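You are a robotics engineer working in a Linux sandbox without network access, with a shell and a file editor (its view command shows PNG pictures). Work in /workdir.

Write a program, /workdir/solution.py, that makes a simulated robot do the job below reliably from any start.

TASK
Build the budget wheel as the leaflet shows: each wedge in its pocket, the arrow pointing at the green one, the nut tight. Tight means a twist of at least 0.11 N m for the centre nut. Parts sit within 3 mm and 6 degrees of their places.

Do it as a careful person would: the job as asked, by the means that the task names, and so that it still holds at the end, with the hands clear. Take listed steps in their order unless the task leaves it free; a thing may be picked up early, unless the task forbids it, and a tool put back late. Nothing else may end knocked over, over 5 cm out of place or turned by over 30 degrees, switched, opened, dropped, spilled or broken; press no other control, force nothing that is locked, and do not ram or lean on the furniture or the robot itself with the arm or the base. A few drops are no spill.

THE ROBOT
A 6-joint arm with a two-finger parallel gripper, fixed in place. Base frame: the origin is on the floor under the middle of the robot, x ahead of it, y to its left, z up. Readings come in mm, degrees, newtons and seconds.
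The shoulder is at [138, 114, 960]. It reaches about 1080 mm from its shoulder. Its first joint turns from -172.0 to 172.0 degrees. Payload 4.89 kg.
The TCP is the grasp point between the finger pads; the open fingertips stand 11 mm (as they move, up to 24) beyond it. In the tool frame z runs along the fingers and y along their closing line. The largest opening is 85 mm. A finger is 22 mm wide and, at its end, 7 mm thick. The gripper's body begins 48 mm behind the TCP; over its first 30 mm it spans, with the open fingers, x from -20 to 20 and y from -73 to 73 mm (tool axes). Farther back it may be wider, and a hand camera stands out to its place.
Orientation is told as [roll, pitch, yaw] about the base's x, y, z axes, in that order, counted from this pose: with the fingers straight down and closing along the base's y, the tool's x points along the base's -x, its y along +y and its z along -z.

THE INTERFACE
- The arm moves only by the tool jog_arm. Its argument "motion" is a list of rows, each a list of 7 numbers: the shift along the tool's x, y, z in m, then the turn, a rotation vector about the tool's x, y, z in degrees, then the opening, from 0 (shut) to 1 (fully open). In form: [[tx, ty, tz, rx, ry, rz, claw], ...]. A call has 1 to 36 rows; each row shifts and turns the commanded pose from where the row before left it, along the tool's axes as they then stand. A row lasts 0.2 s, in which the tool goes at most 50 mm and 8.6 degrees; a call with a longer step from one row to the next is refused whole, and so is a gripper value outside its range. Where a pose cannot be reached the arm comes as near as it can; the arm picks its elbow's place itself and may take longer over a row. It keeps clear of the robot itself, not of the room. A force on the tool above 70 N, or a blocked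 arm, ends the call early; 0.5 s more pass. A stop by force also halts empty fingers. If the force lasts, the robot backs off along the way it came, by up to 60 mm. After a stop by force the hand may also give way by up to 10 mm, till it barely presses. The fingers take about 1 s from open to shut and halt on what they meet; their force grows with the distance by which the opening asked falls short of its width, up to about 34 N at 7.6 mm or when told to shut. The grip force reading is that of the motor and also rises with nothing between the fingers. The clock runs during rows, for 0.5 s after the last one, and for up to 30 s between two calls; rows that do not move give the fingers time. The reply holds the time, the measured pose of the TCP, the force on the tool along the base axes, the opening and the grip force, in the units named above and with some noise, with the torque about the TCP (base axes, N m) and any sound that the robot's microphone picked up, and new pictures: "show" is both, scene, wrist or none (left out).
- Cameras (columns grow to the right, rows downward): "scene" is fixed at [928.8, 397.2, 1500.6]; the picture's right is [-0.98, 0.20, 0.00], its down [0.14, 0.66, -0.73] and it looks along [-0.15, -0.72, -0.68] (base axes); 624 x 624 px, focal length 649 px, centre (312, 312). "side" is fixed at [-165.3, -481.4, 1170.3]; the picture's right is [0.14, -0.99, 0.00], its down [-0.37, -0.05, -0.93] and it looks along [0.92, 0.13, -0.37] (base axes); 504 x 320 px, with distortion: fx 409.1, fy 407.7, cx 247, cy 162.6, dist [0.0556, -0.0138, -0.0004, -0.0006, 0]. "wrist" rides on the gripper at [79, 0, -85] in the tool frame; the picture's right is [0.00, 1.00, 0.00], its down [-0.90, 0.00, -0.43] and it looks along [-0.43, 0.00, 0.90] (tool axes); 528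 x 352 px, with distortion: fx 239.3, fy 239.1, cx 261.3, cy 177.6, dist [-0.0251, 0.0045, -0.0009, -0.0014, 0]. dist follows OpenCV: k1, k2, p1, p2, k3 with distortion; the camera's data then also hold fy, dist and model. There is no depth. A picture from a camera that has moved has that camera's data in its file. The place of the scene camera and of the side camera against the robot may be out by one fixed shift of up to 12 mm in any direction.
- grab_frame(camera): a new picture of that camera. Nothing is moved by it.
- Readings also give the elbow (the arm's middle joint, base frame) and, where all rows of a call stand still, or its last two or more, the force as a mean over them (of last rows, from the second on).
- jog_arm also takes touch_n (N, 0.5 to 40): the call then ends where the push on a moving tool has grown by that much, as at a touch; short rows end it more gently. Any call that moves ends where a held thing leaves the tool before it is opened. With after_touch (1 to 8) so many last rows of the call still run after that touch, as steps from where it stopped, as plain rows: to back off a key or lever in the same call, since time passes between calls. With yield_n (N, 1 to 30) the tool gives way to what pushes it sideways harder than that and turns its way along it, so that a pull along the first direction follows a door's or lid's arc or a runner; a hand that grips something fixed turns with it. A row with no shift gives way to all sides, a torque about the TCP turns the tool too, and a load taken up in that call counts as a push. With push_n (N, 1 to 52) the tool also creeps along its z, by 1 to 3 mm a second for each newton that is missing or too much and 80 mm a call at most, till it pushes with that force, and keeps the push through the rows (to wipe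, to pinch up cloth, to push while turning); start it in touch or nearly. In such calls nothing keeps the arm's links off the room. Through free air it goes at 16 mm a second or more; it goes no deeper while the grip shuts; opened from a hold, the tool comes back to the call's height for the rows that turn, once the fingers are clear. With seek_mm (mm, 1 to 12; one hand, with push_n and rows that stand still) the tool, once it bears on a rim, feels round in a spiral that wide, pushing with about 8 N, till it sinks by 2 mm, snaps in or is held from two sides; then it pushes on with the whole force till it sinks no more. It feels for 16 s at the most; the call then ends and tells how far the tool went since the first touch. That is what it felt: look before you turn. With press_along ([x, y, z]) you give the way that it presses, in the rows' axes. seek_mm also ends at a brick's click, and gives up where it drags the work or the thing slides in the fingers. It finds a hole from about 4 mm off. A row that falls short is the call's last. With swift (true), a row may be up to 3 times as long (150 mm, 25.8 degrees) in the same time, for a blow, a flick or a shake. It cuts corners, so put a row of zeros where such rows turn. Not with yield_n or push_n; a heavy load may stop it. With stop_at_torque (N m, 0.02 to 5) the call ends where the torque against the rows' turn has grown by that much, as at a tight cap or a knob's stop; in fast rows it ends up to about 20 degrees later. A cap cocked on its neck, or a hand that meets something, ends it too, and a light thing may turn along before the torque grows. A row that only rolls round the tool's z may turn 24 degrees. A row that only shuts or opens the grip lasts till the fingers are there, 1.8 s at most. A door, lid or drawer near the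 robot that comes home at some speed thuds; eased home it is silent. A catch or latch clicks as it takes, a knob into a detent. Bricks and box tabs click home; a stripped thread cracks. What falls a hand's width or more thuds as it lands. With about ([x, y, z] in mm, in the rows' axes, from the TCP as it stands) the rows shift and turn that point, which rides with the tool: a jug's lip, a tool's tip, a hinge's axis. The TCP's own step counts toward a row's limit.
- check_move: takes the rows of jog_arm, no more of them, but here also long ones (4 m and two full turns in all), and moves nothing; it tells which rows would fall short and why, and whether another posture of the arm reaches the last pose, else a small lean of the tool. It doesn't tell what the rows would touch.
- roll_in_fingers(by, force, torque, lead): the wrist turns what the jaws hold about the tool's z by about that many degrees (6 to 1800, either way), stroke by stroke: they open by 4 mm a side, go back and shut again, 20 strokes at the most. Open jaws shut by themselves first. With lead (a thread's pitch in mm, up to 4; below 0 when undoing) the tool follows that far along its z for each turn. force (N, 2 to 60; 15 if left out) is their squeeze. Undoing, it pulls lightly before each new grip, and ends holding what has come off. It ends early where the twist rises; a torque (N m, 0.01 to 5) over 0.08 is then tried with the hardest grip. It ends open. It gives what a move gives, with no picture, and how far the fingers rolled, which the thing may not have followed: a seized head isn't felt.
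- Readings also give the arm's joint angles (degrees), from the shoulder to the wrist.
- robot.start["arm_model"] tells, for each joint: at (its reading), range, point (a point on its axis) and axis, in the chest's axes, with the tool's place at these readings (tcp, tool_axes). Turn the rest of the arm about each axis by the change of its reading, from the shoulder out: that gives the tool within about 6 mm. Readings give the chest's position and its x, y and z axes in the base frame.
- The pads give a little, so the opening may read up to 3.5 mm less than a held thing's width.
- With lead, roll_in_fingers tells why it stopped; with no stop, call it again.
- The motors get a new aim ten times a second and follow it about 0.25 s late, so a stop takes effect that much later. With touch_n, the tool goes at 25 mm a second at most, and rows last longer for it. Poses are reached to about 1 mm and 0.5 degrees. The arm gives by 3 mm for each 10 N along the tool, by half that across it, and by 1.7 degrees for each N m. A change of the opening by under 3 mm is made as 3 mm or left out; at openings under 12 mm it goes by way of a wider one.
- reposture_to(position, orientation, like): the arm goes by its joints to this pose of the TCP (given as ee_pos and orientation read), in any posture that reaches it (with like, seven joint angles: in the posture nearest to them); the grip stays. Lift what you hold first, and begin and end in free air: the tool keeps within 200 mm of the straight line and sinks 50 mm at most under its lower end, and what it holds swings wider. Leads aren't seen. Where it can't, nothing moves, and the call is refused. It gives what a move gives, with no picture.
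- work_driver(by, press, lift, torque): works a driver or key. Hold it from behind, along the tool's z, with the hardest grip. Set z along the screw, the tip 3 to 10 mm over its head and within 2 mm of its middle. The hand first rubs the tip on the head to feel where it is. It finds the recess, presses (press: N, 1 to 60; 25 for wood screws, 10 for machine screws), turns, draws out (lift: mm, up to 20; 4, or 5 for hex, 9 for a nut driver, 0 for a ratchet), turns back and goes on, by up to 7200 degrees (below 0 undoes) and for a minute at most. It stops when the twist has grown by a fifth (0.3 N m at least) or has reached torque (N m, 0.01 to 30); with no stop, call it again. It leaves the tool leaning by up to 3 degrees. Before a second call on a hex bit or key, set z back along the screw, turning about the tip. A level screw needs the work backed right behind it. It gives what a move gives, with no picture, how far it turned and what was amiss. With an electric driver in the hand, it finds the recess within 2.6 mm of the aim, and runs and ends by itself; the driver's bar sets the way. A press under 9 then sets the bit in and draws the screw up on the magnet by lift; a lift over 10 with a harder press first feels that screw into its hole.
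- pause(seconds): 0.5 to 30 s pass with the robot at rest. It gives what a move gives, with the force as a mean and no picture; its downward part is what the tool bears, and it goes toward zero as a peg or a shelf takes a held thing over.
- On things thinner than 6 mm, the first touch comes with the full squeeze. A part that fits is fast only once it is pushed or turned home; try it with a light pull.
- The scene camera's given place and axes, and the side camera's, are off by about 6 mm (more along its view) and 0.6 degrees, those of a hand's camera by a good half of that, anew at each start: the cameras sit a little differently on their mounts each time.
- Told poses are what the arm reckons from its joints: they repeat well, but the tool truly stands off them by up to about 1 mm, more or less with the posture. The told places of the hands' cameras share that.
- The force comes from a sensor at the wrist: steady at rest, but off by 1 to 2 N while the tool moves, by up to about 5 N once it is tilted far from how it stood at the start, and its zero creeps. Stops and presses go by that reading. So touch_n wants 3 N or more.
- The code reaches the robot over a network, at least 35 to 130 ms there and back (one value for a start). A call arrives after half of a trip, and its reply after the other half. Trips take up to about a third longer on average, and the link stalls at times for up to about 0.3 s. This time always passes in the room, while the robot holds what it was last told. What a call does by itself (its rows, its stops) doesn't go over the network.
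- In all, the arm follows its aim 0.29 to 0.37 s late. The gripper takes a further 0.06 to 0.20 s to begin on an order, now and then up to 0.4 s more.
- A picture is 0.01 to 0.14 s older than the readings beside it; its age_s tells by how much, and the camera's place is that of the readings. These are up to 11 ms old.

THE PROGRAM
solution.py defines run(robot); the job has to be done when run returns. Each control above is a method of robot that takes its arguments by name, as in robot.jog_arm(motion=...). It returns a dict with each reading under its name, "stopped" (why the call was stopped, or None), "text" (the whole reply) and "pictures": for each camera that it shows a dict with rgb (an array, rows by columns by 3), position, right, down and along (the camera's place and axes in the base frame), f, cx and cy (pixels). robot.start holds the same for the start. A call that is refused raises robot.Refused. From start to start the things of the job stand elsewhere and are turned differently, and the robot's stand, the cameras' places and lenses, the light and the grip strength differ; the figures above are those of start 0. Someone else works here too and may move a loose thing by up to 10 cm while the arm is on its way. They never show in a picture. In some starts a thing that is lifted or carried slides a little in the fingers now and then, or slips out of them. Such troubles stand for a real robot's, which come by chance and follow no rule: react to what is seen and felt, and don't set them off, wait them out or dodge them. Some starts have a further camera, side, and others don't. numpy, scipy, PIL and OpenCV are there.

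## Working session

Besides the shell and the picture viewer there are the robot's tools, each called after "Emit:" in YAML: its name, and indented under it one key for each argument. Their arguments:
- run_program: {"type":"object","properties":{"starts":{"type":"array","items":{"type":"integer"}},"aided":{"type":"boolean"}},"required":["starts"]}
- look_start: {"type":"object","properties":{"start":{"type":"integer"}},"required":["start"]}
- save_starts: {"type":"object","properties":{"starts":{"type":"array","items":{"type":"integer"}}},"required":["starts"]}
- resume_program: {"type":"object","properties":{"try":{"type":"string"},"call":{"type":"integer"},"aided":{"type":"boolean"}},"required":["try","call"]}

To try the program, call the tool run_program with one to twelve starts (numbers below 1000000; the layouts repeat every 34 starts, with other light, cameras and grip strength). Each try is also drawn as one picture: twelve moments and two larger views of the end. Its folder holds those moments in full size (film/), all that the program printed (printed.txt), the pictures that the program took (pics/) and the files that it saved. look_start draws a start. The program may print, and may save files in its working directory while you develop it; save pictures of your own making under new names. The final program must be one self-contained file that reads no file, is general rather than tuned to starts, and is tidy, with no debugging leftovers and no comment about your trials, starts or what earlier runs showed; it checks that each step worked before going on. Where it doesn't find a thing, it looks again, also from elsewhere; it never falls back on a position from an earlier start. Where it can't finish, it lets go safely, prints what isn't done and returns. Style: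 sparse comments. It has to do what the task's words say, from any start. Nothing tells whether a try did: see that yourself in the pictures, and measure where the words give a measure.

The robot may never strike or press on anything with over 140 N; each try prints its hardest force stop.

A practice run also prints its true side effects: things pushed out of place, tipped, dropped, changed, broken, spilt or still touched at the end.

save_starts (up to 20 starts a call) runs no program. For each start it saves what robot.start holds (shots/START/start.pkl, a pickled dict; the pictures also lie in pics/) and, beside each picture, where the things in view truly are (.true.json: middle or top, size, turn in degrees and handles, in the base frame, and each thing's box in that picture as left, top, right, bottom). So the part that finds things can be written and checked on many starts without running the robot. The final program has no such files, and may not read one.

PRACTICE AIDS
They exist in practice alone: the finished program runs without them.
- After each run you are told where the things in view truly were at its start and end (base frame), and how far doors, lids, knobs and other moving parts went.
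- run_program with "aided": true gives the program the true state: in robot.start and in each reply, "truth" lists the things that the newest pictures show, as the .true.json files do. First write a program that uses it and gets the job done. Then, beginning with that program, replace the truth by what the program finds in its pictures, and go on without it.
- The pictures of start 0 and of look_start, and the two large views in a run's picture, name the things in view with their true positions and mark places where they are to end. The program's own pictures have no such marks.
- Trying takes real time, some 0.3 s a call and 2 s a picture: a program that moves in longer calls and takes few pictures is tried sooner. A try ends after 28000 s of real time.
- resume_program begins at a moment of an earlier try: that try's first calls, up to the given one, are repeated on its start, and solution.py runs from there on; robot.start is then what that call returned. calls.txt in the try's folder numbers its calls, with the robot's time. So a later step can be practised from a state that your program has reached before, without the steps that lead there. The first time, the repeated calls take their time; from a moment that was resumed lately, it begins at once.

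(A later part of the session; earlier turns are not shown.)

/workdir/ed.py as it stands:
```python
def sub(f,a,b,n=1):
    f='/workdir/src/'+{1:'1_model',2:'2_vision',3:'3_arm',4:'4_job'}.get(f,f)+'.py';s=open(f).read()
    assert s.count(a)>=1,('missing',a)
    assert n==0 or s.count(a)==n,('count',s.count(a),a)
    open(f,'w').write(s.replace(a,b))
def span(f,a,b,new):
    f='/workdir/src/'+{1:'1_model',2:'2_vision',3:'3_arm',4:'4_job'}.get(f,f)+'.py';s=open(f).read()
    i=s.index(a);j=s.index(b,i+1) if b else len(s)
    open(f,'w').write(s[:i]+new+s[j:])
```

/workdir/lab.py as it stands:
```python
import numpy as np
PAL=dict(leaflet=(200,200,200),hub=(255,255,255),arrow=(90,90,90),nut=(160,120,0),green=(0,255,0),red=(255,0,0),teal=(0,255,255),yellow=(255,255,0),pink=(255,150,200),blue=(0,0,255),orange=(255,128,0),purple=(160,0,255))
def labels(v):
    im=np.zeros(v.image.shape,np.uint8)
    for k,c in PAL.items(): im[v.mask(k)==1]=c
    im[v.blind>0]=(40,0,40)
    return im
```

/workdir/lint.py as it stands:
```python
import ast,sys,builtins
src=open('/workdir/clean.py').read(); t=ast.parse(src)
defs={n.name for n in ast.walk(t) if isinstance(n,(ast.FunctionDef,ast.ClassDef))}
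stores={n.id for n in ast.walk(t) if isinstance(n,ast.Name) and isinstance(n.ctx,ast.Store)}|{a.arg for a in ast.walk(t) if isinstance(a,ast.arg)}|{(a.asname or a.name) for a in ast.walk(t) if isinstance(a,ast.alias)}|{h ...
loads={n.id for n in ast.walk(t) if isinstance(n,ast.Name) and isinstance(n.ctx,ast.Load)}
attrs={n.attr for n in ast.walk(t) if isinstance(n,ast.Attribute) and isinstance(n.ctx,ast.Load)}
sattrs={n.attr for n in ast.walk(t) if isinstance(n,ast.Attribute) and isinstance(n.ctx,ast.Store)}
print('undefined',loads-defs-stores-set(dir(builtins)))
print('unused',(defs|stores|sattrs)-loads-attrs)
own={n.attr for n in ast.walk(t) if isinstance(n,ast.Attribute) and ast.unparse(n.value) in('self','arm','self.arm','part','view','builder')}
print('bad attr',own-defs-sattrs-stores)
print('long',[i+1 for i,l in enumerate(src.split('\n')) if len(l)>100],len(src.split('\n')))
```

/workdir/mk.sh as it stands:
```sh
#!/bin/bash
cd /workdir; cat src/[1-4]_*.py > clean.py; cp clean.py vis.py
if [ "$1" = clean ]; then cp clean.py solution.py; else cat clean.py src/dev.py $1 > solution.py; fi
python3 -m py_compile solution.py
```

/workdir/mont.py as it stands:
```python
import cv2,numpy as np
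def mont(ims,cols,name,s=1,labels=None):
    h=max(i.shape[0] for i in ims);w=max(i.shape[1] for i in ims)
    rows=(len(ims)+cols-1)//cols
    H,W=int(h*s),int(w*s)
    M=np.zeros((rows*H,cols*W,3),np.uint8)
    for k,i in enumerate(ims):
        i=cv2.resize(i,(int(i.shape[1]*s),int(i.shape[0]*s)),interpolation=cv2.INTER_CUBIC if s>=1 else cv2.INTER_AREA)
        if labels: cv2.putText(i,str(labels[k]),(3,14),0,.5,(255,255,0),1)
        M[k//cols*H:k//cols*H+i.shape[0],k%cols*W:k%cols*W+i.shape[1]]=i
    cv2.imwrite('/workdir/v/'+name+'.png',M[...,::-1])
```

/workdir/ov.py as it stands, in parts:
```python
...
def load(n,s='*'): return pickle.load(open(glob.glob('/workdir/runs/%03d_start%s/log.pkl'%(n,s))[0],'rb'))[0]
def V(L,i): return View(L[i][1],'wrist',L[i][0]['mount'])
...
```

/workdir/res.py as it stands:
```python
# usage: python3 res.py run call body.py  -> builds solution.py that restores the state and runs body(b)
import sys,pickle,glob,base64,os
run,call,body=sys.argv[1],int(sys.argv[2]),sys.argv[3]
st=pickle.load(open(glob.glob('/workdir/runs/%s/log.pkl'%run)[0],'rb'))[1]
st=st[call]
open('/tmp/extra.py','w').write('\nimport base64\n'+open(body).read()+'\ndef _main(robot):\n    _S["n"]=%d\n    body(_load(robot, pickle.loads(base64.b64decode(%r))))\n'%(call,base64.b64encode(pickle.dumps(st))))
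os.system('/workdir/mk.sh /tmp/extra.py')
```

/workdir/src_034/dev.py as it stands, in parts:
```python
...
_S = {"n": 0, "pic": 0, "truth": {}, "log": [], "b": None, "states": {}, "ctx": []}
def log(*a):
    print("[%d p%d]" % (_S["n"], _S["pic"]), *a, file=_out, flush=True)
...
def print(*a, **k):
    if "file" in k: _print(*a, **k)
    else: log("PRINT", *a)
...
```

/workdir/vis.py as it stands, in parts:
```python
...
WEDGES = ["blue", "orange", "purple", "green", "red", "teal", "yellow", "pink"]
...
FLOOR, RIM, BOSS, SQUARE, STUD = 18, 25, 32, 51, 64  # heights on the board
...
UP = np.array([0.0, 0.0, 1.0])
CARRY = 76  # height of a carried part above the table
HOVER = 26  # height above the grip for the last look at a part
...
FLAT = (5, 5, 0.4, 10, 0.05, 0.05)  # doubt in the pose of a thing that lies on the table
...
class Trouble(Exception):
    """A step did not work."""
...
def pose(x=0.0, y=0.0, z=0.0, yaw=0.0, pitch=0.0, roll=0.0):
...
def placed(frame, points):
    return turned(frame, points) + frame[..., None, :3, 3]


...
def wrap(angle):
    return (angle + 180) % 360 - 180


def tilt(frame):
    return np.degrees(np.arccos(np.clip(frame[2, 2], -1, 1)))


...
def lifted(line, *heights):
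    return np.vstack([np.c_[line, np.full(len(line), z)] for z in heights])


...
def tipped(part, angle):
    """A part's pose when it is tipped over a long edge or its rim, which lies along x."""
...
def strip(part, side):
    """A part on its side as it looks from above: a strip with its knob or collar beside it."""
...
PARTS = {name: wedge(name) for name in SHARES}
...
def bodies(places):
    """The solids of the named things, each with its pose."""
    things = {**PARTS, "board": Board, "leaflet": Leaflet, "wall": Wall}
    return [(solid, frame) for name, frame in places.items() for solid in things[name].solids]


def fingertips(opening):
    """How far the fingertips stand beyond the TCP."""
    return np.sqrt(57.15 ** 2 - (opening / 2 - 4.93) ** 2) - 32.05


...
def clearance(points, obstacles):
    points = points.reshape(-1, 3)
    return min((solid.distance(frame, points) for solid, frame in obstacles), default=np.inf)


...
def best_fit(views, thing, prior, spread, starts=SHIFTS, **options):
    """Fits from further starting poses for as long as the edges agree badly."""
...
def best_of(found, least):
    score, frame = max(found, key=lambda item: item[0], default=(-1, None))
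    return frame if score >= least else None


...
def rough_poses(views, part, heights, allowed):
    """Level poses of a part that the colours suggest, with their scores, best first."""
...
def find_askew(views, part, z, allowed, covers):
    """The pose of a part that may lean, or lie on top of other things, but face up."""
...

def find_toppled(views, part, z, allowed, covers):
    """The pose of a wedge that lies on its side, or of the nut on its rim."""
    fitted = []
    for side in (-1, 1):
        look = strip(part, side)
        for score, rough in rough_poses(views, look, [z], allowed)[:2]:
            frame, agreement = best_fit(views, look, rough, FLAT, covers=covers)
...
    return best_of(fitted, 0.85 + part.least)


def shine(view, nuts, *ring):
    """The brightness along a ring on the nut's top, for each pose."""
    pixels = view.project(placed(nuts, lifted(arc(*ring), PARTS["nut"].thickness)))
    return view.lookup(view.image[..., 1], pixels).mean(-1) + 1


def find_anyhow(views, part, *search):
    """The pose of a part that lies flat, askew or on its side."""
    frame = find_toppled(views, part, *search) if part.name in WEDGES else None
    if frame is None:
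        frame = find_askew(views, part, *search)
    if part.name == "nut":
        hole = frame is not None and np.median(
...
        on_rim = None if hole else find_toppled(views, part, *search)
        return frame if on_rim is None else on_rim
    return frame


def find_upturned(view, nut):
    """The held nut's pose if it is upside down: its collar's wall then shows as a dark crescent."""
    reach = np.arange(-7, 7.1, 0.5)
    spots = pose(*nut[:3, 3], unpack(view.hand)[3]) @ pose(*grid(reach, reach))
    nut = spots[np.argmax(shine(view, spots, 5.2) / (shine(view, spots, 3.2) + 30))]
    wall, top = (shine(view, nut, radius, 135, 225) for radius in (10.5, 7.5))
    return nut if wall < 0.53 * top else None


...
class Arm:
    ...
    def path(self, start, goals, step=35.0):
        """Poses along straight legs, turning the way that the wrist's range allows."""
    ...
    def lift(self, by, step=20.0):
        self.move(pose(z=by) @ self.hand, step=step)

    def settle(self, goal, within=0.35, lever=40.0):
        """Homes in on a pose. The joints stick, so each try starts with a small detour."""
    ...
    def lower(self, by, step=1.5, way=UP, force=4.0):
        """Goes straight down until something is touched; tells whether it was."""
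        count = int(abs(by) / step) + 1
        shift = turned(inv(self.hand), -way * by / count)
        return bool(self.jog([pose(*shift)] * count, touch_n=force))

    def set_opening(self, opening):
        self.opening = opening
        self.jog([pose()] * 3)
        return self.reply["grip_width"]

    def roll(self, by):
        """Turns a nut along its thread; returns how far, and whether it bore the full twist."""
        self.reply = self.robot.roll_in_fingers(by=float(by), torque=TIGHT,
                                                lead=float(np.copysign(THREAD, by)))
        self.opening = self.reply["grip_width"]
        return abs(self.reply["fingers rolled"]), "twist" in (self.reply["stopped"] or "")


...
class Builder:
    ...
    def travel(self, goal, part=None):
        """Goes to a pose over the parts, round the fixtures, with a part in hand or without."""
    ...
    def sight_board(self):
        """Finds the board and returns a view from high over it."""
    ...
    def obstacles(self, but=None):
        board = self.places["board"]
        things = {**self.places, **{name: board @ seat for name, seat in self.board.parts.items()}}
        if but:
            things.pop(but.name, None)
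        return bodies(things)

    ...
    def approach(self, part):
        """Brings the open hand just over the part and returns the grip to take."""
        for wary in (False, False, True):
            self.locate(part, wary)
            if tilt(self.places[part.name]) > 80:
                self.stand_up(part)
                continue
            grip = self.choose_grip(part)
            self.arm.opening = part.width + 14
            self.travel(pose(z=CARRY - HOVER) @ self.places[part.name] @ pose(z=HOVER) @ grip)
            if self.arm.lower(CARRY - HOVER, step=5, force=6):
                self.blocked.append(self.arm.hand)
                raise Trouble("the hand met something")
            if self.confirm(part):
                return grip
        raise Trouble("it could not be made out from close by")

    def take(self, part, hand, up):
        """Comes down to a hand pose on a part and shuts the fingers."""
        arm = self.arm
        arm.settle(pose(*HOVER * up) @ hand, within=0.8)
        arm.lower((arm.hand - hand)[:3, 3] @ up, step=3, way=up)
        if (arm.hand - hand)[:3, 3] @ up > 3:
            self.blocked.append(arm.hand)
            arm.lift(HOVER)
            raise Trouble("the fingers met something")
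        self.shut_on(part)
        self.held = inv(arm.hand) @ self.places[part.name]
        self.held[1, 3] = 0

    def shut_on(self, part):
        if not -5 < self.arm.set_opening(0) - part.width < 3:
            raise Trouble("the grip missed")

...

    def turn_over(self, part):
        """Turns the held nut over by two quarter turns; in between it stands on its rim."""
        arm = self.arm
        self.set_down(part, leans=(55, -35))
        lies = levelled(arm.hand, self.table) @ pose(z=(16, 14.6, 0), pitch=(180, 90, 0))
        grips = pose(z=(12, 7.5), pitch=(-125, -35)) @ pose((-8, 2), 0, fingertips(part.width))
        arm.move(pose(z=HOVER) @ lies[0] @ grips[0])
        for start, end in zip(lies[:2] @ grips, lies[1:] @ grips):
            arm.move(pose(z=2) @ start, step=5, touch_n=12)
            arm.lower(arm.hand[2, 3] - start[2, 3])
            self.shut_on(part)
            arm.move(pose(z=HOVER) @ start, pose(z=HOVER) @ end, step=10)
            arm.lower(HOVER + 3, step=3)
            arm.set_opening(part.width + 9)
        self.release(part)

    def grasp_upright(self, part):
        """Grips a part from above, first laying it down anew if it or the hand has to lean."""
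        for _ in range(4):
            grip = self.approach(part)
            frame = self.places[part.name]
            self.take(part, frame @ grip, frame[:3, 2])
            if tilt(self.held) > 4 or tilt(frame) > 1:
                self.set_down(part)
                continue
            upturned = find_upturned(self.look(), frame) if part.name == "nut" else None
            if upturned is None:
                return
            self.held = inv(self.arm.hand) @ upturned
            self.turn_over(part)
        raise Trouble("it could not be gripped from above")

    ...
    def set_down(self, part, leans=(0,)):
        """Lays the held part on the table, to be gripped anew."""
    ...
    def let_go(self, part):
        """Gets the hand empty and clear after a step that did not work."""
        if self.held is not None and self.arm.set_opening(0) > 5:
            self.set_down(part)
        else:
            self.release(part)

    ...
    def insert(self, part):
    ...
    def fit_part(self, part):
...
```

```bash
cd /workdir && ./py - <<'EOF'
from ed import *
span(2,"def find_toppled(","def shine(",'''def find_toppled(views, part, heights, allowed, covers):
    """The pose of a wedge that lies on its side, or of the nut on its rim."""
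    fitted = []
    for side, z in product((-1, 1), heights):
        look = strip(part, side)
        for score, rough in rough_poses(views, look, [z], allowed)[:2]:
            frame, agreement = best_fit(views, look, rough, FLAT, covers=covers)
            if clearance(placed(frame, lifted([look.middle[:2]], 5)), covers) > 0:
                fitted.append((score + agreement, frame @ tipped(part, 90 * side)))
    return best_of(fitted, 0.85 + part.least)


''')
span(2,"def find_anyhow(","def find_upturned(",'''def find_anyhow(views, part, z, *limits):
    """The pose of a part that lies flat, askew or on its side."""
    frame = find_toppled(views, part, [z], *limits) if part.name in WEDGES else None
    if frame is None:
        frame = find_askew(views, part, z, *limits)
    if part.name == "nut":
        hole = frame is not None and np.median(
            [shine(view, frame, 2.5) / shine(view, frame, 6.5) for view in views]) < 0.6
        on_rim = None if hole else find_toppled(views, part, [z, z + BOSS], *limits)
        return frame if on_rim is None else on_rim
    return frame


''')
EOF
./mk.sh; cat > brim3.py <<'EOF'
from ov import *
import multiprocessing as mp, sys
part=PARTS['nut']
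def one(a):
    run,s,i=a
    L=load(run,s); st=L[i][0]
    vs=[V(L,i+j) for j in range(3)]
    t=[t for j in range(3) for t in L[i+j][1]['truth'] if t['name']=='centre nut']
    if not t: return s,i,'unseen'
    t=t[0]
    al=lambda p: norm(p-st['places']['nut'][:2,3])<170
    B=st['places']['board']; cov=bodies({'board':B,**{k:B@v for k,v in st['parts'].items()}})
    g=find_anyhow(vs,part,st['table'],al,cov)
    return s,i,t['tilt'],t['centre'][2],None if g is None else (round(tilt(g)),(g@pose(z=8))[:3,3]-t['centre'])
if __name__=='__main__':
    J=[]
    for s in (205889,424309,11236,73519):
        L=load(37,s); i=0; n=0
        while i<len(L):
            if L[i][0]['ctx'][-1:]==['study:nut'] and n<11: J.append((37,s,i)); i+=3; n+=1
            else: i+=1
    with mp.Pool(2) as p:
        for r in p.map(one,J): print(*r)
EOF
time ./py brim3.py
```

```text
205889 87 90 755.0 (90, array([-0.5 , -0.86, -0.19]))
205889 95 0 748.0 (0, array([0.21, 0.29, 0.33]))
205889 102 unseen
205889 112 90 787.0 (90, array([ 0.63,  0.16, -0.43]))
205889 120 90 787.0 (90, array([ 0.55,  0.31, -0.56]))
205889 125 90 787.0 (90, array([ 0.45, -0.08, -0.13]))
205889 133 90 787.0 (90, array([ 0.1 ,  0.41, -0.38]))
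205889 138 90 787.0 (90, array([ 0.95,  1.64, -0.21]))
205889 148 90 787.0 (90, array([-0.22, -0.09, -0.14]))
205889 153 93 787.0 (90, array([-0.41,  0.89,  0.06]))
205889 163 90 786.0 (90, array([ 0.43, -1.73,  0.49]))
424309 86 180 748.0 (0, array([ 1.81, -0.08,  0.93]))
424309 91 180 748.0 (0, array([1.01, 0.03, 0.93]))
424309 97 unseen
424309 102 180 748.0 (0, array([ 1.11, -0.21,  0.93]))
424309 108 unseen
424309 118 unseen
424309 128 0 748.0 (0, array([ 0.7 , -0.16,  0.93]))
424309 135 137 788.0 (90, array([-5.89, -5.79, -0.27]))
424309 144 180 748.0 (0, array([1.54, 0.07, 0.93]))
11236 84 90 754.0 (90, array([-0.32,  1.  , -0.38]))
11236 92 90 755.0 (90, array([ 0.1 ,  0.02, -1.12]))
11236 100 unseen
11236 110 0 780.0 (0, array([-0.01,  0.6 , -0.97]))
73519 84 90 755.0 (90, array([ 0.18, -0.73, -0.38]))
73519 92 0 780.0 (0, array([ 0.33,  0.27, -0.25]))
73519 99 180 780.0 (0, array([ 0.19, -0.56, -5.58]))
73519 109 0 748.0 (0, array([0.7 , 0.37, 0.12]))
real	2m17.337s
user	4m28.713s
sys	0m2.352s
```

```bash
cd /workdir && cat > /tmp/body.py <<'EOF'
_fu = find_upturned
def find_upturned(view, nut):
    r = _fu(view, nut); log("NOTE collar", r is not None, _S["truth"]["centre nut"]["tilt"]); return r
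def body(b):
    b.heights=[b.table]
    part=PARTS["nut"]; b.let_go(part); b.sight_board(); b.fit_part(part); log("NOTE end", _S["truth"]["centre nut"])
EOF
./py res.py 037_start205889 410 /tmp/body.py
```

```text
(no output)
```

Emit:
resume_program:
  try: "037_start205889"
  call: 410
  aided: true

```text
start 205889: the program ran to its end; ended at 1209 s after 122 calls; force stops 0; side effects: none; picture: runs/038_start205889/film.png
truly, at the start (base frame, mm): round budget board middle [604.0, -319.0, 772.0], turned -139.0 degrees; blue wedge middle [518.0, -693.0, 757.0], turned -150.0 degrees; orange wedge middle [764.0, -168.0, 757.0], turned 61.0 degrees; purple wedge middle [430.0, -409.0, 757.0], turned -48.0 degrees; green wedge middle [375.0, -536.0, 757.0], turned -76.0 degrees; red wedge middle [847.0, -21.0, 757.0], turned 60.0 degrees; teal wedge middle [569.0, -535.0, 757.0], turned 112.0 degrees; yellow wedge middle [688.0, -81.0, 757.0], turned -106.0 degrees; pink wedge middle [273.0, -478.0, 757.0], turned -113.0 degrees; hub disc middle [958.0, -68.0, 745.0], turned -73.0 degrees; pointer arrow middle [506.0, -463.0, 745.0], turned -141.0 degrees; centre nut middle [665.0, -473.0, 748.0], turned -6.0 degrees
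truly, at the end (base frame, mm): round budget board middle [604.0, -319.0, 772.0], turned -139.0 degrees; blue wedge middle [639.0, -275.0, 775.0], turned 52.0 degrees; orange wedge middle [567.0, -278.0, 775.0], turned 131.0 degrees; purple wedge middle [549.0, -318.0, 775.0], turned 178.0 degrees; green wedge middle [562.0, -356.0, 775.0], turned -138.0 degrees; red wedge middle [603.0, -375.0, 775.0], turned -92.0 degrees; teal wedge middle [636.0, -366.0, 775.0], turned -56.0 degrees; yellow wedge middle [654.0, -347.0, 775.0], turned -29.0 degrees; pink wedge middle [660.0, -326.0, 775.0], turned -8.0 degrees; hub disc middle [605.0, -319.0, 777.0], turned -105.0 degrees; pointer arrow middle [594.0, -329.0, 787.0], turned -137.0 degrees; centre nut middle [592.0, -360.0, 786.0], turned -73.0 degrees; wheel leaflet middle [996.0, -246.0, 873.0], turned -135.0 degrees
CRASH
```

```bash
cd /workdir && ./py res.py 037_start424309 494 /tmp/body.py
```

```text
(no output)
```

Emit:
resume_program:
  try: "037_start424309"
  call: 494
  aided: true

```text
start 424309: the program ran to its end; ended at 1466 s after 81 calls; force stops 0; side effects: none; picture: runs/039_start424309/film.png
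truly, at the start (base frame, mm): round budget board middle [663.0, -256.0, 772.0], turned -145.0 degrees; blue wedge middle [596.0, -664.0, 757.0], turned -141.0 degrees; orange wedge middle [827.0, -135.0, 757.0], turned 37.0 degrees; purple wedge middle [494.0, -382.0, 757.0], turned -139.0 degrees; green wedge middle [410.0, -549.0, 757.0], turned 110.0 degrees; red wedge middle [888.0, -27.0, 757.0], turned 64.0 degrees; teal wedge middle [728.0, -426.0, 757.0], turned 44.0 degrees; yellow wedge middle [758.0, -59.0, 757.0], turned 53.0 degrees; pink wedge middle [385.0, -433.0, 757.0], turned 35.0 degrees; hub disc middle [831.0, 51.0, 745.0], turned 56.0 degrees; pointer arrow middle [530.0, -518.0, 745.0], turned 18.0 degrees; centre nut middle [808.0, -475.0, 748.0], turned -57.0 degrees
truly, at the end (base frame, mm): round budget board middle [663.0, -255.0, 772.0], turned -147.0 degrees; blue wedge middle [704.0, -216.0, 775.0], turned 44.0 degrees; orange wedge middle [632.0, -207.0, 775.0], turned 123.0 degrees; purple wedge middle [608.0, -245.0, 775.0], turned 170.0 degrees; green wedge middle [616.0, -286.0, 775.0], turned -147.0 degrees; red wedge middle [653.0, -311.0, 775.0], turned -100.0 degrees; teal wedge middle [688.0, -306.0, 775.0], turned -64.0 degrees; yellow wedge middle [709.0, -289.0, 775.0], turned -37.0 degrees; pink wedge middle [718.0, -270.0, 775.0], turned -15.0 degrees; hub disc middle [663.0, -255.0, 777.0], turned 29.0 degrees; pointer arrow middle [651.0, -263.0, 787.0], turned -148.0 degrees; centre nut middle [663.0, -255.0, 800.0], turned 6.0 degrees; wheel leaflet middle [1070.0, -172.0, 873.0], turned -135.0 degrees
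```

```bash
cd /workdir && for d in runs/03[89]*; do echo $d; grep -E "NOTE|TROUBLE|PRINT|Error|!!|study|take" $d/out.txt | cut -c1-190; done
```

```text
runs/038_start205889
[420 p3] study nut True [0.57, 0.47, 0.52, 0.46, 0.62, 0.6, 0.64, 0.62, 0.04, 0.02, 0.68, 0.64, 0.04, 0.02, 0.58, 0.69] [ 599.43 -356.09  786.86  109.1    -0.    -90.  ] vs true [  -0.2    8
[424 p3] TROUBLE ['fit_part:nut', 'approach:nut', 'stand_up:nut', 'take:nut'] the fingers met something
[424 p3] PRINT nut: the fingers met something
[434 p7] study nut True [0.55, 0.55, 0.12, 0.21, 0.61, 0.64, 0.68, 0.68, 0.04, 0.0, 0.69, 0.56, 0.04, 0.0, 0.69, 0.56] [ 599.08 -356.82  786.57  -70.95    0.     90.  ] vs true [0.4 8.4 7.6 
[438 p7] TROUBLE ['fit_part:nut', 'approach:nut', 'stand_up:nut', 'take:nut'] the fingers met something
[438 p7] PRINT nut: the fingers met something
[448 p11] study nut True [0.54, 0.51, 0.59, 0.51, 0.63, 0.69, 0.66, 0.66, 0.08, 0.0, 0.76, 0.66, 0.0, 0.04, 0.68, 0.74] [ 599.23 -357.1   786.54  109.12    0.    -90.  ] vs true [   0.7    8
[452 p11] TROUBLE ['fit_part:nut', 'approach:nut', 'stand_up:nut', 'take:nut'] the fingers met something
[452 p11] PRINT nut: the fingers met something
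[472 p20] study nut True [0.54, 0.11, 0.51, 0.11, 0.69, 0.67, 0.69, 0.61, 0.04, 0.04, 0.62, 0.73, 0.0, 0.04, 0.66, 0.73] [ 599.33 -356.77  786.86  108.69    0.    -90.  ] vs true [   0.5    
[477 p20] TROUBLE ['fit_part:nut', 'approach:nut', 'stand_up:nut', 'take:nut'] the fingers met something
[477 p20] PRINT nut: the fingers met something
[487 p24] study nut True [0.51, 0.52, 0.48, 0.48, 0.62, 0.61, 0.64, 0.67, 0.04, 0.04, 0.73, 0.64, 0.04, 0.08, 0.64, 0.61] [ 599.2  -356.6   786.46  109.52   -0.    -90.01] vs true [   0.3   
[492 p24] TROUBLE ['fit_part:nut', 'approach:nut', 'stand_up:nut', 'take:nut'] the fingers met something
[492 p24] PRINT nut: the fingers met something
[512 p33] study nut True [0.56, 0.48, 0.45, 0.49, 0.64, 0.6, 0.64, 0.61, 0.08, 0.04, 0.65, 0.71, 0.08, 0.04, 0.68, 0.62] [ 598.74 -356.19  786.7   107.96    0.    -90.  ] vs true [ -0.3   8.
[516 p33] TROUBLE ['fit_part:nut', 'approach:nut', 'stand_up:nut', 'take:nut'] the fingers met something
[516 p33] PRINT nut: the fingers met something
[526 p37] study nut True [0.54, 0.47, 0.49, 0.45, 0.59, 0.6, 0.64, 0.65, 0.04, 0.04, 0.73, 0.58, 0.04, 0.04, 0.74, 0.58] [ 599.02 -356.43  786.7   -69.16   -0.     90.  ] vs true [0.  8.4 7.
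[530 p37] TROUBLE ['fit_part:nut', 'approach:nut', 'stand_up:nut', 'take:nut'] the fingers met something
[530 p37] PRINT nut: the fingers met something
[532 p37] TROUBLE ['fit_part:nut'] nut could not be fitted
    part=PARTS["nut"]; b.let_go(part); b.sight_board(); b.fit_part(part); log("NOTE end", _S["truth"]["centre nut"])
runs/039_start424309
[504 p3] study nut True [0.59, 0.65, 0.6, 0.5, 0.7, 0.72, 0.74, 0.7, 0.0, 0.0, 0.66, 0.68, 0.0, 0.0, 0.64, 0.65] [ 655.59 -301.52  787.46  156.85   -0.    -90.  ] vs true [   0.4    8.8    7
[508 p3] take nut [  9.7    0.   -25.05  89.96  -0.08 -66.  ] 31.3 37.6 t 1110.5
[521 p7] study nut True [0.53, 0.52, 0.0, 0.0, 0.61, 0.56, 0.0, 0.58, 0.69, 0.71, 0.51, 0.56, 0.69, 0.7, 0.54, 0.56] [ 631.25 -394.53  755.19  173.29   -0.    -90.  ] vs true [ -0.    7.5   
[525 p7] take nut [  9.69   0.   -24.36  90.09  -0.14 -66.  ] 29.2 37.1 t 1173.5
[536 p10] study nut True [0.87, 0.52, 0.57, 0.0] [ 634.07 -411.87  740.93    0.      0.      0.  ] vs true [ 1.  -1.   0.9 -7. ] tilt 0
[541 p11] take nut [  0.09   0.   -28.77  50.     0.14   0.01] 29.9 36.3 t 1222.0
[542 p12] NOTE collar False 0
[565 p14]   !! ['stopped: the twist at the wrist rose to the torque asked for']
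[568 p14]   !! ['stopped: the twist at the wrist rose to the torque asked for']
[575 p16] NOTE end {'name': 'centre nut', 'centre': [663.0, -255.0, 800.0], 'size': [30.0, 30.0, 16.0], 'yaw': 6.0, 'tilt': 0, 'foot_top_z': [792.0, 808.0]}
```

```bash
cd /workdir && ./py - <<'EOF'
from ov import *
L=load(38); 
mont([L[i][1]['pictures']['wrist']['rgb'][60:260,130:400] for i in (1,2,3)],3,'a',2.3)
S=pickle.load(open('runs/038_start205889/log.pkl','rb'))[1]
for n in (423,437,451,476,491,515):
    r=S[n]['reply']; print(r['ee_pos'],r['orientation'],r['ft_force'])
EOF
```

```text
[589.1, -359.5, 814.0] [0.1, 0.1, 19.0] [-0.1, 0.1, 1.6]
[588.7, -360.7, 814.0] [-0.1, 0.2, 19.2] [-0.1, 0.0, 2.0]
[581.3, -364.1, 815.9] [0.3, 23.6, -160.9] [-1.7, 0.5, 2.0]
[588.5, -360.0, 814.1] [-0.2, -0.2, 18.6] [0.0, 0.2, 1.7]
[580.7, -362.9, 814.9] [-0.3, 24.3, -160.4] [-1.6, 0.9, 2.2]
[588.8, -359.7, 813.9] [-0.1, -0.1, 18.1] [0.0, -0.2, 2.1]
```

View /workdir/v/a.png

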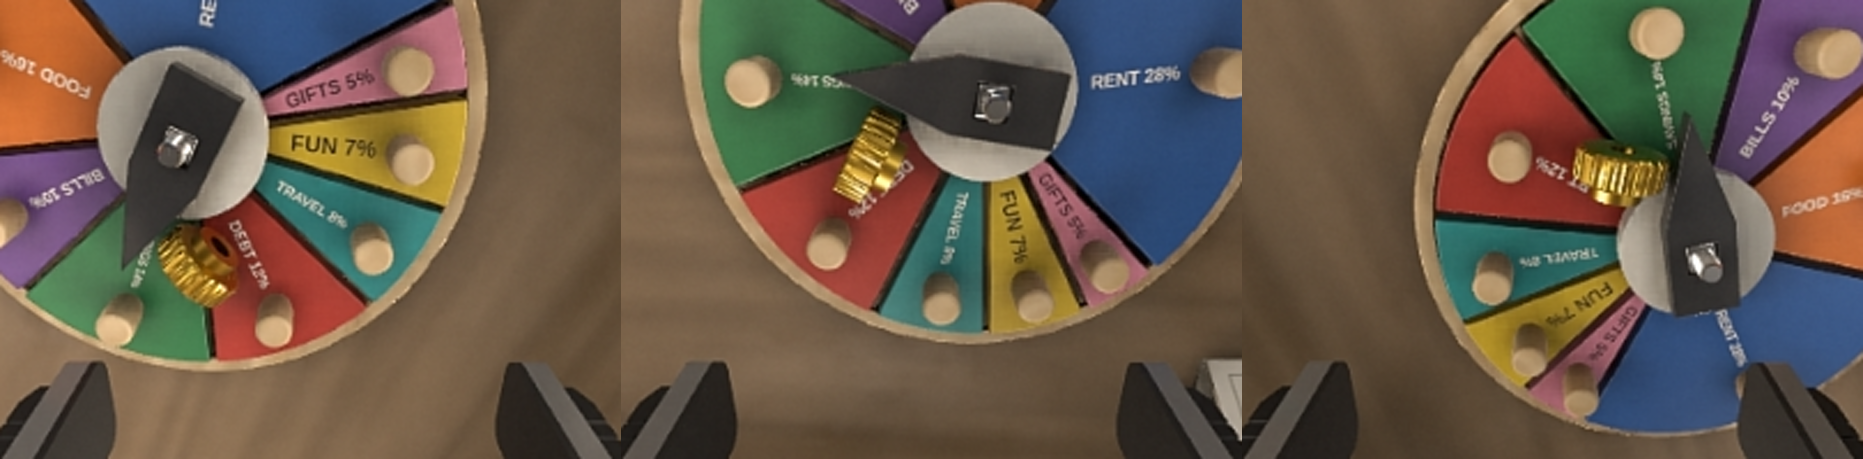

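```bash
cd /workdir && ./py - <<'EOF'
from ed import *
span(4,"    def take(","    def turn_over(",'''    def take(self, part, hand, up, width):
        """Comes down to a hand pose on a part and shuts the fingers."""
        arm = self.arm
        arm.settle(pose(*HOVER * up) @ hand, within=0.8)
        arm.lower((arm.hand - hand)[:3, 3] @ up, step=3, way=up)
        if (arm.hand - hand)[:3, 3] @ up > 3:
            self.blocked.append(arm.hand)
            arm.lift(HOVER)
            raise Trouble("the fingers met something")
        arm.shut_on(width)
        self.held = inv(arm.hand) @ self.places[part.name]
        self.held[1, 3] = 0

    def stand_up(self, part):
        """Takes a part that lies on its side by the knob or rim and lets it tip down flat."""
        def strain(hand, width=part.width):
            return self.strain(hand, width + 14, self.obstacles(part))

        frame = self.places[part.name]
        side = np.sign(frame[2, 1])
        foot = frame @ inv(tipped(part, 90 * side))
        knob = foot.copy()
        knob[:3, 3] = frame[:3, 3] + (part.solids[-1].corners[:, 2].max() - 5) * frame[:3, 2]
        hands = (knob @ pose(roll=side * np.array([24, 12, 0, 24]))
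                 @ pose(z=fingertips(part.width) - 4.5, yaw=side * np.array([90, 90, 90, -90])))
        hemmed_in = part.round and min(map(strain, hands)) > 140
        width = part.thickness if hemmed_in else part.width
        if hemmed_in:  # it is only lifted out, by its faces
            hands = knob @ pose(z=fingertips(width) + 3, yaw=(0, 180))
        hand = min(hands, key=partial(strain, width=width))
        self.arm.opening = width + 14
        self.travel(pose(z=CARRY) @ hand)
        self.take(part, hand, UP, width)
        if hemmed_in:
            self.held = inv(self.arm.hand) @ foot
        else:  # its pose once it has tipped the rest of the way by itself
            self.held = self.held @ inv(tipped(part, 26 * side)) @ tipped(part, 0 * side)
        self.set_down(part)

''')
sub(4,"            self.shut_on(part)\n","            arm.shut_on(part.width)\n")
sub(4,"self.take(part, frame @ grip, frame[:3, 2])","self.take(part, frame @ grip, frame[:3, 2], part.width)")
sub(4,"for wary in (False, False, True):","for wary in (False, False, True, True):")
sub(3,"    def roll(self, by):",'''    def shut_on(self, width):
        if not -5 < self.set_opening(0) - width < 3:
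            raise Trouble("the grip missed")

    def roll(self, by):''')
EOF
./py res.py 037_start205889 410 /tmp/body.py
```

```text
(no output)
```

Emit:
resume_program:
  try: "037_start205889"
  call: 410
  aided: true

```text
start 205889: the program ran to its end; ended at 1353 s after 131 calls; force stops 0; side effects: none; picture: runs/040_start205889/film.png
truly, at the start (base frame, mm): round budget board middle [604.0, -319.0, 772.0], turned -139.0 degrees; blue wedge middle [518.0, -693.0, 757.0], turned -150.0 degrees; orange wedge middle [764.0, -168.0, 757.0], turned 61.0 degrees; purple wedge middle [430.0, -409.0, 757.0], turned -48.0 degrees; green wedge middle [375.0, -536.0, 757.0], turned -76.0 degrees; red wedge middle [847.0, -21.0, 757.0], turned 60.0 degrees; teal wedge middle [569.0, -535.0, 757.0], turned 112.0 degrees; yellow wedge middle [688.0, -81.0, 757.0], turned -106.0 degrees; pink wedge middle [273.0, -478.0, 757.0], turned -113.0 degrees; hub disc middle [958.0, -68.0, 745.0], turned -73.0 degrees; pointer arrow middle [506.0, -463.0, 745.0], turned -141.0 degrees; centre nut middle [665.0, -473.0, 748.0], turned -6.0 degrees
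truly, at the end (base frame, mm): round budget board middle [604.0, -319.0, 772.0], turned -139.0 degrees; blue wedge middle [639.0, -275.0, 775.0], turned 52.0 degrees; orange wedge middle [567.0, -277.0, 775.0], turned 131.0 degrees; purple wedge middle [548.0, -317.0, 775.0], turned 178.0 degrees; green wedge middle [562.0, -356.0, 775.0], turned -138.0 degrees; red wedge middle [602.0, -375.0, 775.0], turned -92.0 degrees; teal wedge middle [635.0, -365.0, 775.0], turned -56.0 degrees; yellow wedge middle [653.0, -346.0, 775.0], turned -29.0 degrees; pink wedge middle [660.0, -326.0, 775.0], turned -8.0 degrees; hub disc middle [604.0, -318.0, 777.0], turned -107.0 degrees; pointer arrow middle [593.0, -327.0, 787.0], turned -143.0 degrees; centre nut middle [604.0, -319.0, 800.0], turned -42.0 degrees; wheel leaflet middle [996.0, -246.0, 873.0], turned -135.0 degrees
```

```bash
cd /workdir && for d in runs/040*; do echo $d; grep -E "NOTE|TROUBLE|PRINT|Error|!!|study|take|flat" $d/out.txt | cut -c1-190; done
```

```text
runs/040_start205889
[414 p0] measure_flat nut 0 [] [ 625.3  -369.5   810.33  -45.2     0.      0.  ] vs true [20.6 29.4 31.3 26.8] tilt 90
[420 p3] study nut True [0.59, 0.51, 0.48, 0.59, 0.7, 0.68, 0.63, 0.69, 0.02, 0.01, 0.69, 0.7, 0.02, 0.02, 0.59, 0.59] [ 598.9  -356.43  786.76  108.72   -0.    -90.  ] vs true [  -0.     8.
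[424 p3] take nut [  0.42   0.   -27.88   0.01   0.2  -90.3 ] 16.0 28.0 t 892.3
[431 p4] measure_flat nut 0.5 [0.5] [ 558.43 -462.31  740.27   -0.     -0.      0.  ] vs true [ 0.7 -5.1 -5.7 71. ] tilt 90
[437 p7] study nut True [0.51, 0.55, 0.57, 0.54, 0.54, 0.52, 0.67, 0.55, 0.68, 0.72, 0.52, 0.53, 0.65, 0.73, 0.49, 0.61] [ 571.88 -459.5   754.33  -71.66   -0.     90.  ] vs true [ 2.4  8.6 
[442 p7] take nut [ 10.74   0.   -24.42 -89.69  -0.16  66.1 ] 28.8 28.6 t 949.6
[453 p10] study nut True [0.83, 0.52, 0.51, 0.84] [ 577.27 -459.93  740.33   -0.      0.      0.  ] vs true [-0.1  0.3  0.3 89. ] tilt 0
[459 p11] take nut [ -0.18   0.   -28.73  49.8    0.08  -0.06] 29.6 27.8 t 994.9
[460 p12] NOTE collar False 0
[461 p12]   !! ['stopped in row 5: the held thing left the tool; the commanded pose is now the measured one']
[461 p12] TROUBLE ['fit_part:nut', 'insert:nut'] it slipped out of the fingers
[461 p12] PRINT nut: it slipped out of the fingers
[466 p13] measure_flat nut 0 [] [ 577.63 -459.73  815.87   -0.      0.      0.  ] vs true [-0.3 -0.4 75.9 90. ] tilt 0
[472 p16] study nut True [0.68, 0.55, 0.59, 0.57, 0.71, 0.48, 0.58, 0.58] [ 547.7  -491.87  740.33    0.      0.      0.  ] vs true [ 31.9 -30.3   0.3  90. ] tilt 0
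[478 p17] take nut [ -0.49   0.   -29.    60.1    0.09  -0.05] 28.8 27.9 t 1037.2
[479 p18] NOTE collar True 180
[501 p19] measure_flat nut 0.9230769230769231 [0.92] [ 572.8  -492.    740.05   -0.     -0.      0.  ] vs true [-0.1 -0.1  0.1 44. ] tilt 0
[506 p20] take nut [ -0.49   0.   -28.5   49.7    0.12   0.3 ] 29.6 27.7 t 1105.7
[507 p21] NOTE collar False 0
[532 p23]   !! ['stopped: the twist at the wrist rose to the torque asked for']
[534 p23]   !! ['stopped: the twist at the wrist rose to the torque asked for']
[541 p25] NOTE end {'name': 'centre nut', 'centre': [604.0, -319.0, 800.0], 'size': [30.0, 30.0, 16.0], 'yaw': -42.0, 'tilt': 0, 'foot_top_z': [792.0, 808.0]}
```

```bash
cd /workdir && ls runs/034_start28457 && cat > /tmp/arr.py <<'EOF'
import sys; sys.path.insert(0,'/workdir')
from ov import *
import os
for d in sorted(glob.glob('runs/0[1-4]*/log.pkl')):
    try: L=pickle.load(open(d,'rb'))[0]
    except Exception as e: continue
    seq=[]
    try:
      for st,r in L:
        T={t['name']:t for t in r.get('truth',[])}
        if 'pointer arrow' in T and 'round budget board' in T and abs(T['pointer arrow']['centre'][2]-787)<1.5:
            a=int(wrap(T['pointer arrow']['yaw']-T['round budget board']['yaw']))
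            if not seq or seq[-1]!=a: seq.append(a)
    except Exception as e: continue
    if seq: print(d[5:-8],seq,end='; ')
EOF
./py /tmp/arr.py; grep -E "roll|rise" runs/040*/out.txt | cut -c1-150
```

```text
calls.txt
film
film.png
pics
printed.txt
solution.py
010_start0 [0]; 011_start0 [0]; 012_start0 [0]; 013_start13 [1]; 013_start4 [0]; 013_start6 [0]; 013_start8 [0]; 015_start1 [-1]; 015_start12 [1]; 015_start2 [0]; 015_start21 [0]; 015_start3 [0]; 015_start5 [0, -1]; 015_start8 [1]; 015_start9 [0]; 016_start15 [1, 0]; 016_start16 [0]; 017_start18 [1]; 017_start19 [0]; 017_start20 [0]; 017_start22 [1, 0]; 017_start23 [0]; 017_start24 [0, -1]; 017_start26 [0]; 017_start27 [0]; 017_start28 [0, 1]; 018_start10 [0, 1]; 018_start11 [0]; 018_start17 [0]; 018_start25 [0]; 018_start29 [0]; 018_start30 [0]; 018_start31 [-1, 0]; 018_start32 [0]; 018_start33 [1]; 018_start7 [1, 0]; 019_start31 [0]; 021_start60331 [2]; 021_start7010 [0]; 021_start9023 [1]; 022_start60331 [2]; 023_start60331 [2, 3]; 024_start60331 [2, 3, 2]; 028_start60331 [2, 0, -2, -4, -5, -4, -2, 0, 2, 4, 5]; 037_start11236 [1]; 037_start205889 [1, -4, -3, 1]; 037_start424309 [0, -1]; 037_start73519 [-1, 1]; 038_start205889 [-4, -3, -1]; 039_start424309 [-1]; 040_start205889 [-4]; [520 p23] rise 14.85 [  0.23  -0.35  14.85 145.64   0.06  -0.05] [0.1, 0.2, 0.0]
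[521 p23] rise 6.95 [  0.24  -0.54   6.95 145.64   0.12   0.03] [0.6, 0.2, 0.8]
[521 p23] rise 6.95 [  0.24  -0.54   6.95 145.64   0.12   0.03] [0.6, 0.2, 0.8]
[522 p23] roll (360,) 360.0 0
[523 p23] roll (360,) 360.0 0
[524 p23] roll (360,) 360.0 0
[528 p23] roll (360,) 360.0 0
[530 p23] roll (360,) 360.0 0
[531 p23] roll (360,) 360.0 0
[532 p23] roll (360,) 8.0 1
[534 p23] roll (25,) 5.0 1
```

```bash
cd /workdir && ./mk.sh clean && ./py lint.py && ./py - <<'EOF'
import numpy as np, importlib.util
def load(f):
    s=importlib.util.spec_from_file_location(f,f+'.py');m=importlib.util.module_from_spec(s);s.loader.exec_module(m);return m
a,b=load('good_034'),load('solution')
for n in a.WEDGES:
    for side in (-1,1):
        x,y=a.strip(a.PARTS[n],side),b.strip(b.PARTS[n],side)
        print(n,side,abs(x.outline-y.outline).max().round(2),np.sort(abs(x.outline-y.outline).max(1))[-12].round(2),abs(x.details-y.details).max(),abs(a.tipped(n,26*side)-b.tipped(b.PARTS[n],26*side)).max(), len(x.solids),len(y.solids))
EOF
cat btop2.py | head -40
```

```text
undefined set()
unused {'run', '_', '__init__'}
bad attr set()
long [] 1417
blue -1 89.63 48.68 0.0 0.0 2 0
blue 1 89.32 61.19 0.0 0.0 2 0
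orange -1 10.09 0.0 0.0 3.552713678800501e-15 2 0
orange 1 12.59 0.0 0.0 3.552713678800501e-15 2 0
purple -1 6.22 0.0 0.0 0.0 2 0
purple 1 2.79 0.0 0.0 0.0 2 0
green -1 10.89 0.0 0.0 0.0 2 0
green 1 12.5 0.0 0.0 0.0 2 0
red -1 6.8 2.01 0.0 0.0 2 0
red 1 9.37 0.0 0.0 0.0 2 0
teal -1 2.59 0.0 0.0 3.552713678800501e-15 2 0
teal 1 2.46 0.0 0.0 3.552713678800501e-15 2 0
yellow -1 2.49 1.4 0.0 1.7763568394002505e-15 2 0
yellow 1 1.34 0.0 0.0 1.7763568394002505e-15 2 0
pink -1 2.5 1.44 0.0 1.7763568394002505e-15 2 0
pink 1 0.93 0.0 0.0 1.7763568394002505e-15 2 0
from ov import *
import vis, multiprocessing as mp
def one(f):
    L=pickle.load(open(f,'rb'))[0]; out=[]; i=0
    while i<len(L)-2:
        c=L[i][0].get('ctx',[])
        if c and c[-1].startswith('study') and c[-1].split(':')[1] in WEDGES:
            name=c[-1].split(':')[1]; part=PARTS[name]; st=L[i][0]
            views=[V(L,j) for j in range(i,i+3)]; i+=2
            got=[]; bo=vis.best_of
            vis.best_of=lambda f,l:(got.extend(f),bo(f,l))[1]
            find_toppled(views,part,st['table'],lambda s:norm(s-st['places'][name][:2,3])<170,[]); vis.best_of=bo
            t=[t['tilt'] for t in L[i][1].get('truth',[]) if t['name']==name+' wedge']
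            out.append('%s %s %s %.2f'%(f[5:-8],name,t,max([s for s,g in got],default=0)))
        i+=1
    return out
if __name__=='__main__':
    with mp.Pool(2) as p: print('; '.join(sum(p.map(one,sorted(glob.glob('runs/02[1-8]_*/log.pkl'))),[])))
```

```bash
cd /workdir && ./py - <<'EOF'
s=open('btop2.py').read()
s=s.replace("find_toppled(views,part,st['table'],","B=st['places']['board']; cov=bodies({**{k:v for k,v in st['places'].items() if k!=name},**{k:B@v for k,v in st['parts'].items()}}); find_toppled(views,part,[st['table']],").replace("<170,[])","<170,cov)")
open('btop2.py','w').write(s)
EOF
./py btop2.py
```

```text
021_start60331 purple [0] 1.05; 021_start9023 orange [0] 0.00; 026_start1 yellow [90] 1.75; 026_start1 teal [90] 1.84; 026_start1 purple [0] 0.83; 026_start12 pink [90] 1.79; 026_start12 yellow [90] 1.78; 026_start12 teal [90] 1.79; 026_start12 purple [90] 1.67; 026_start12 purple [0] 0.95; 026_start6 pink [90] 1.77; 026_start6 yellow [90] 1.67
```

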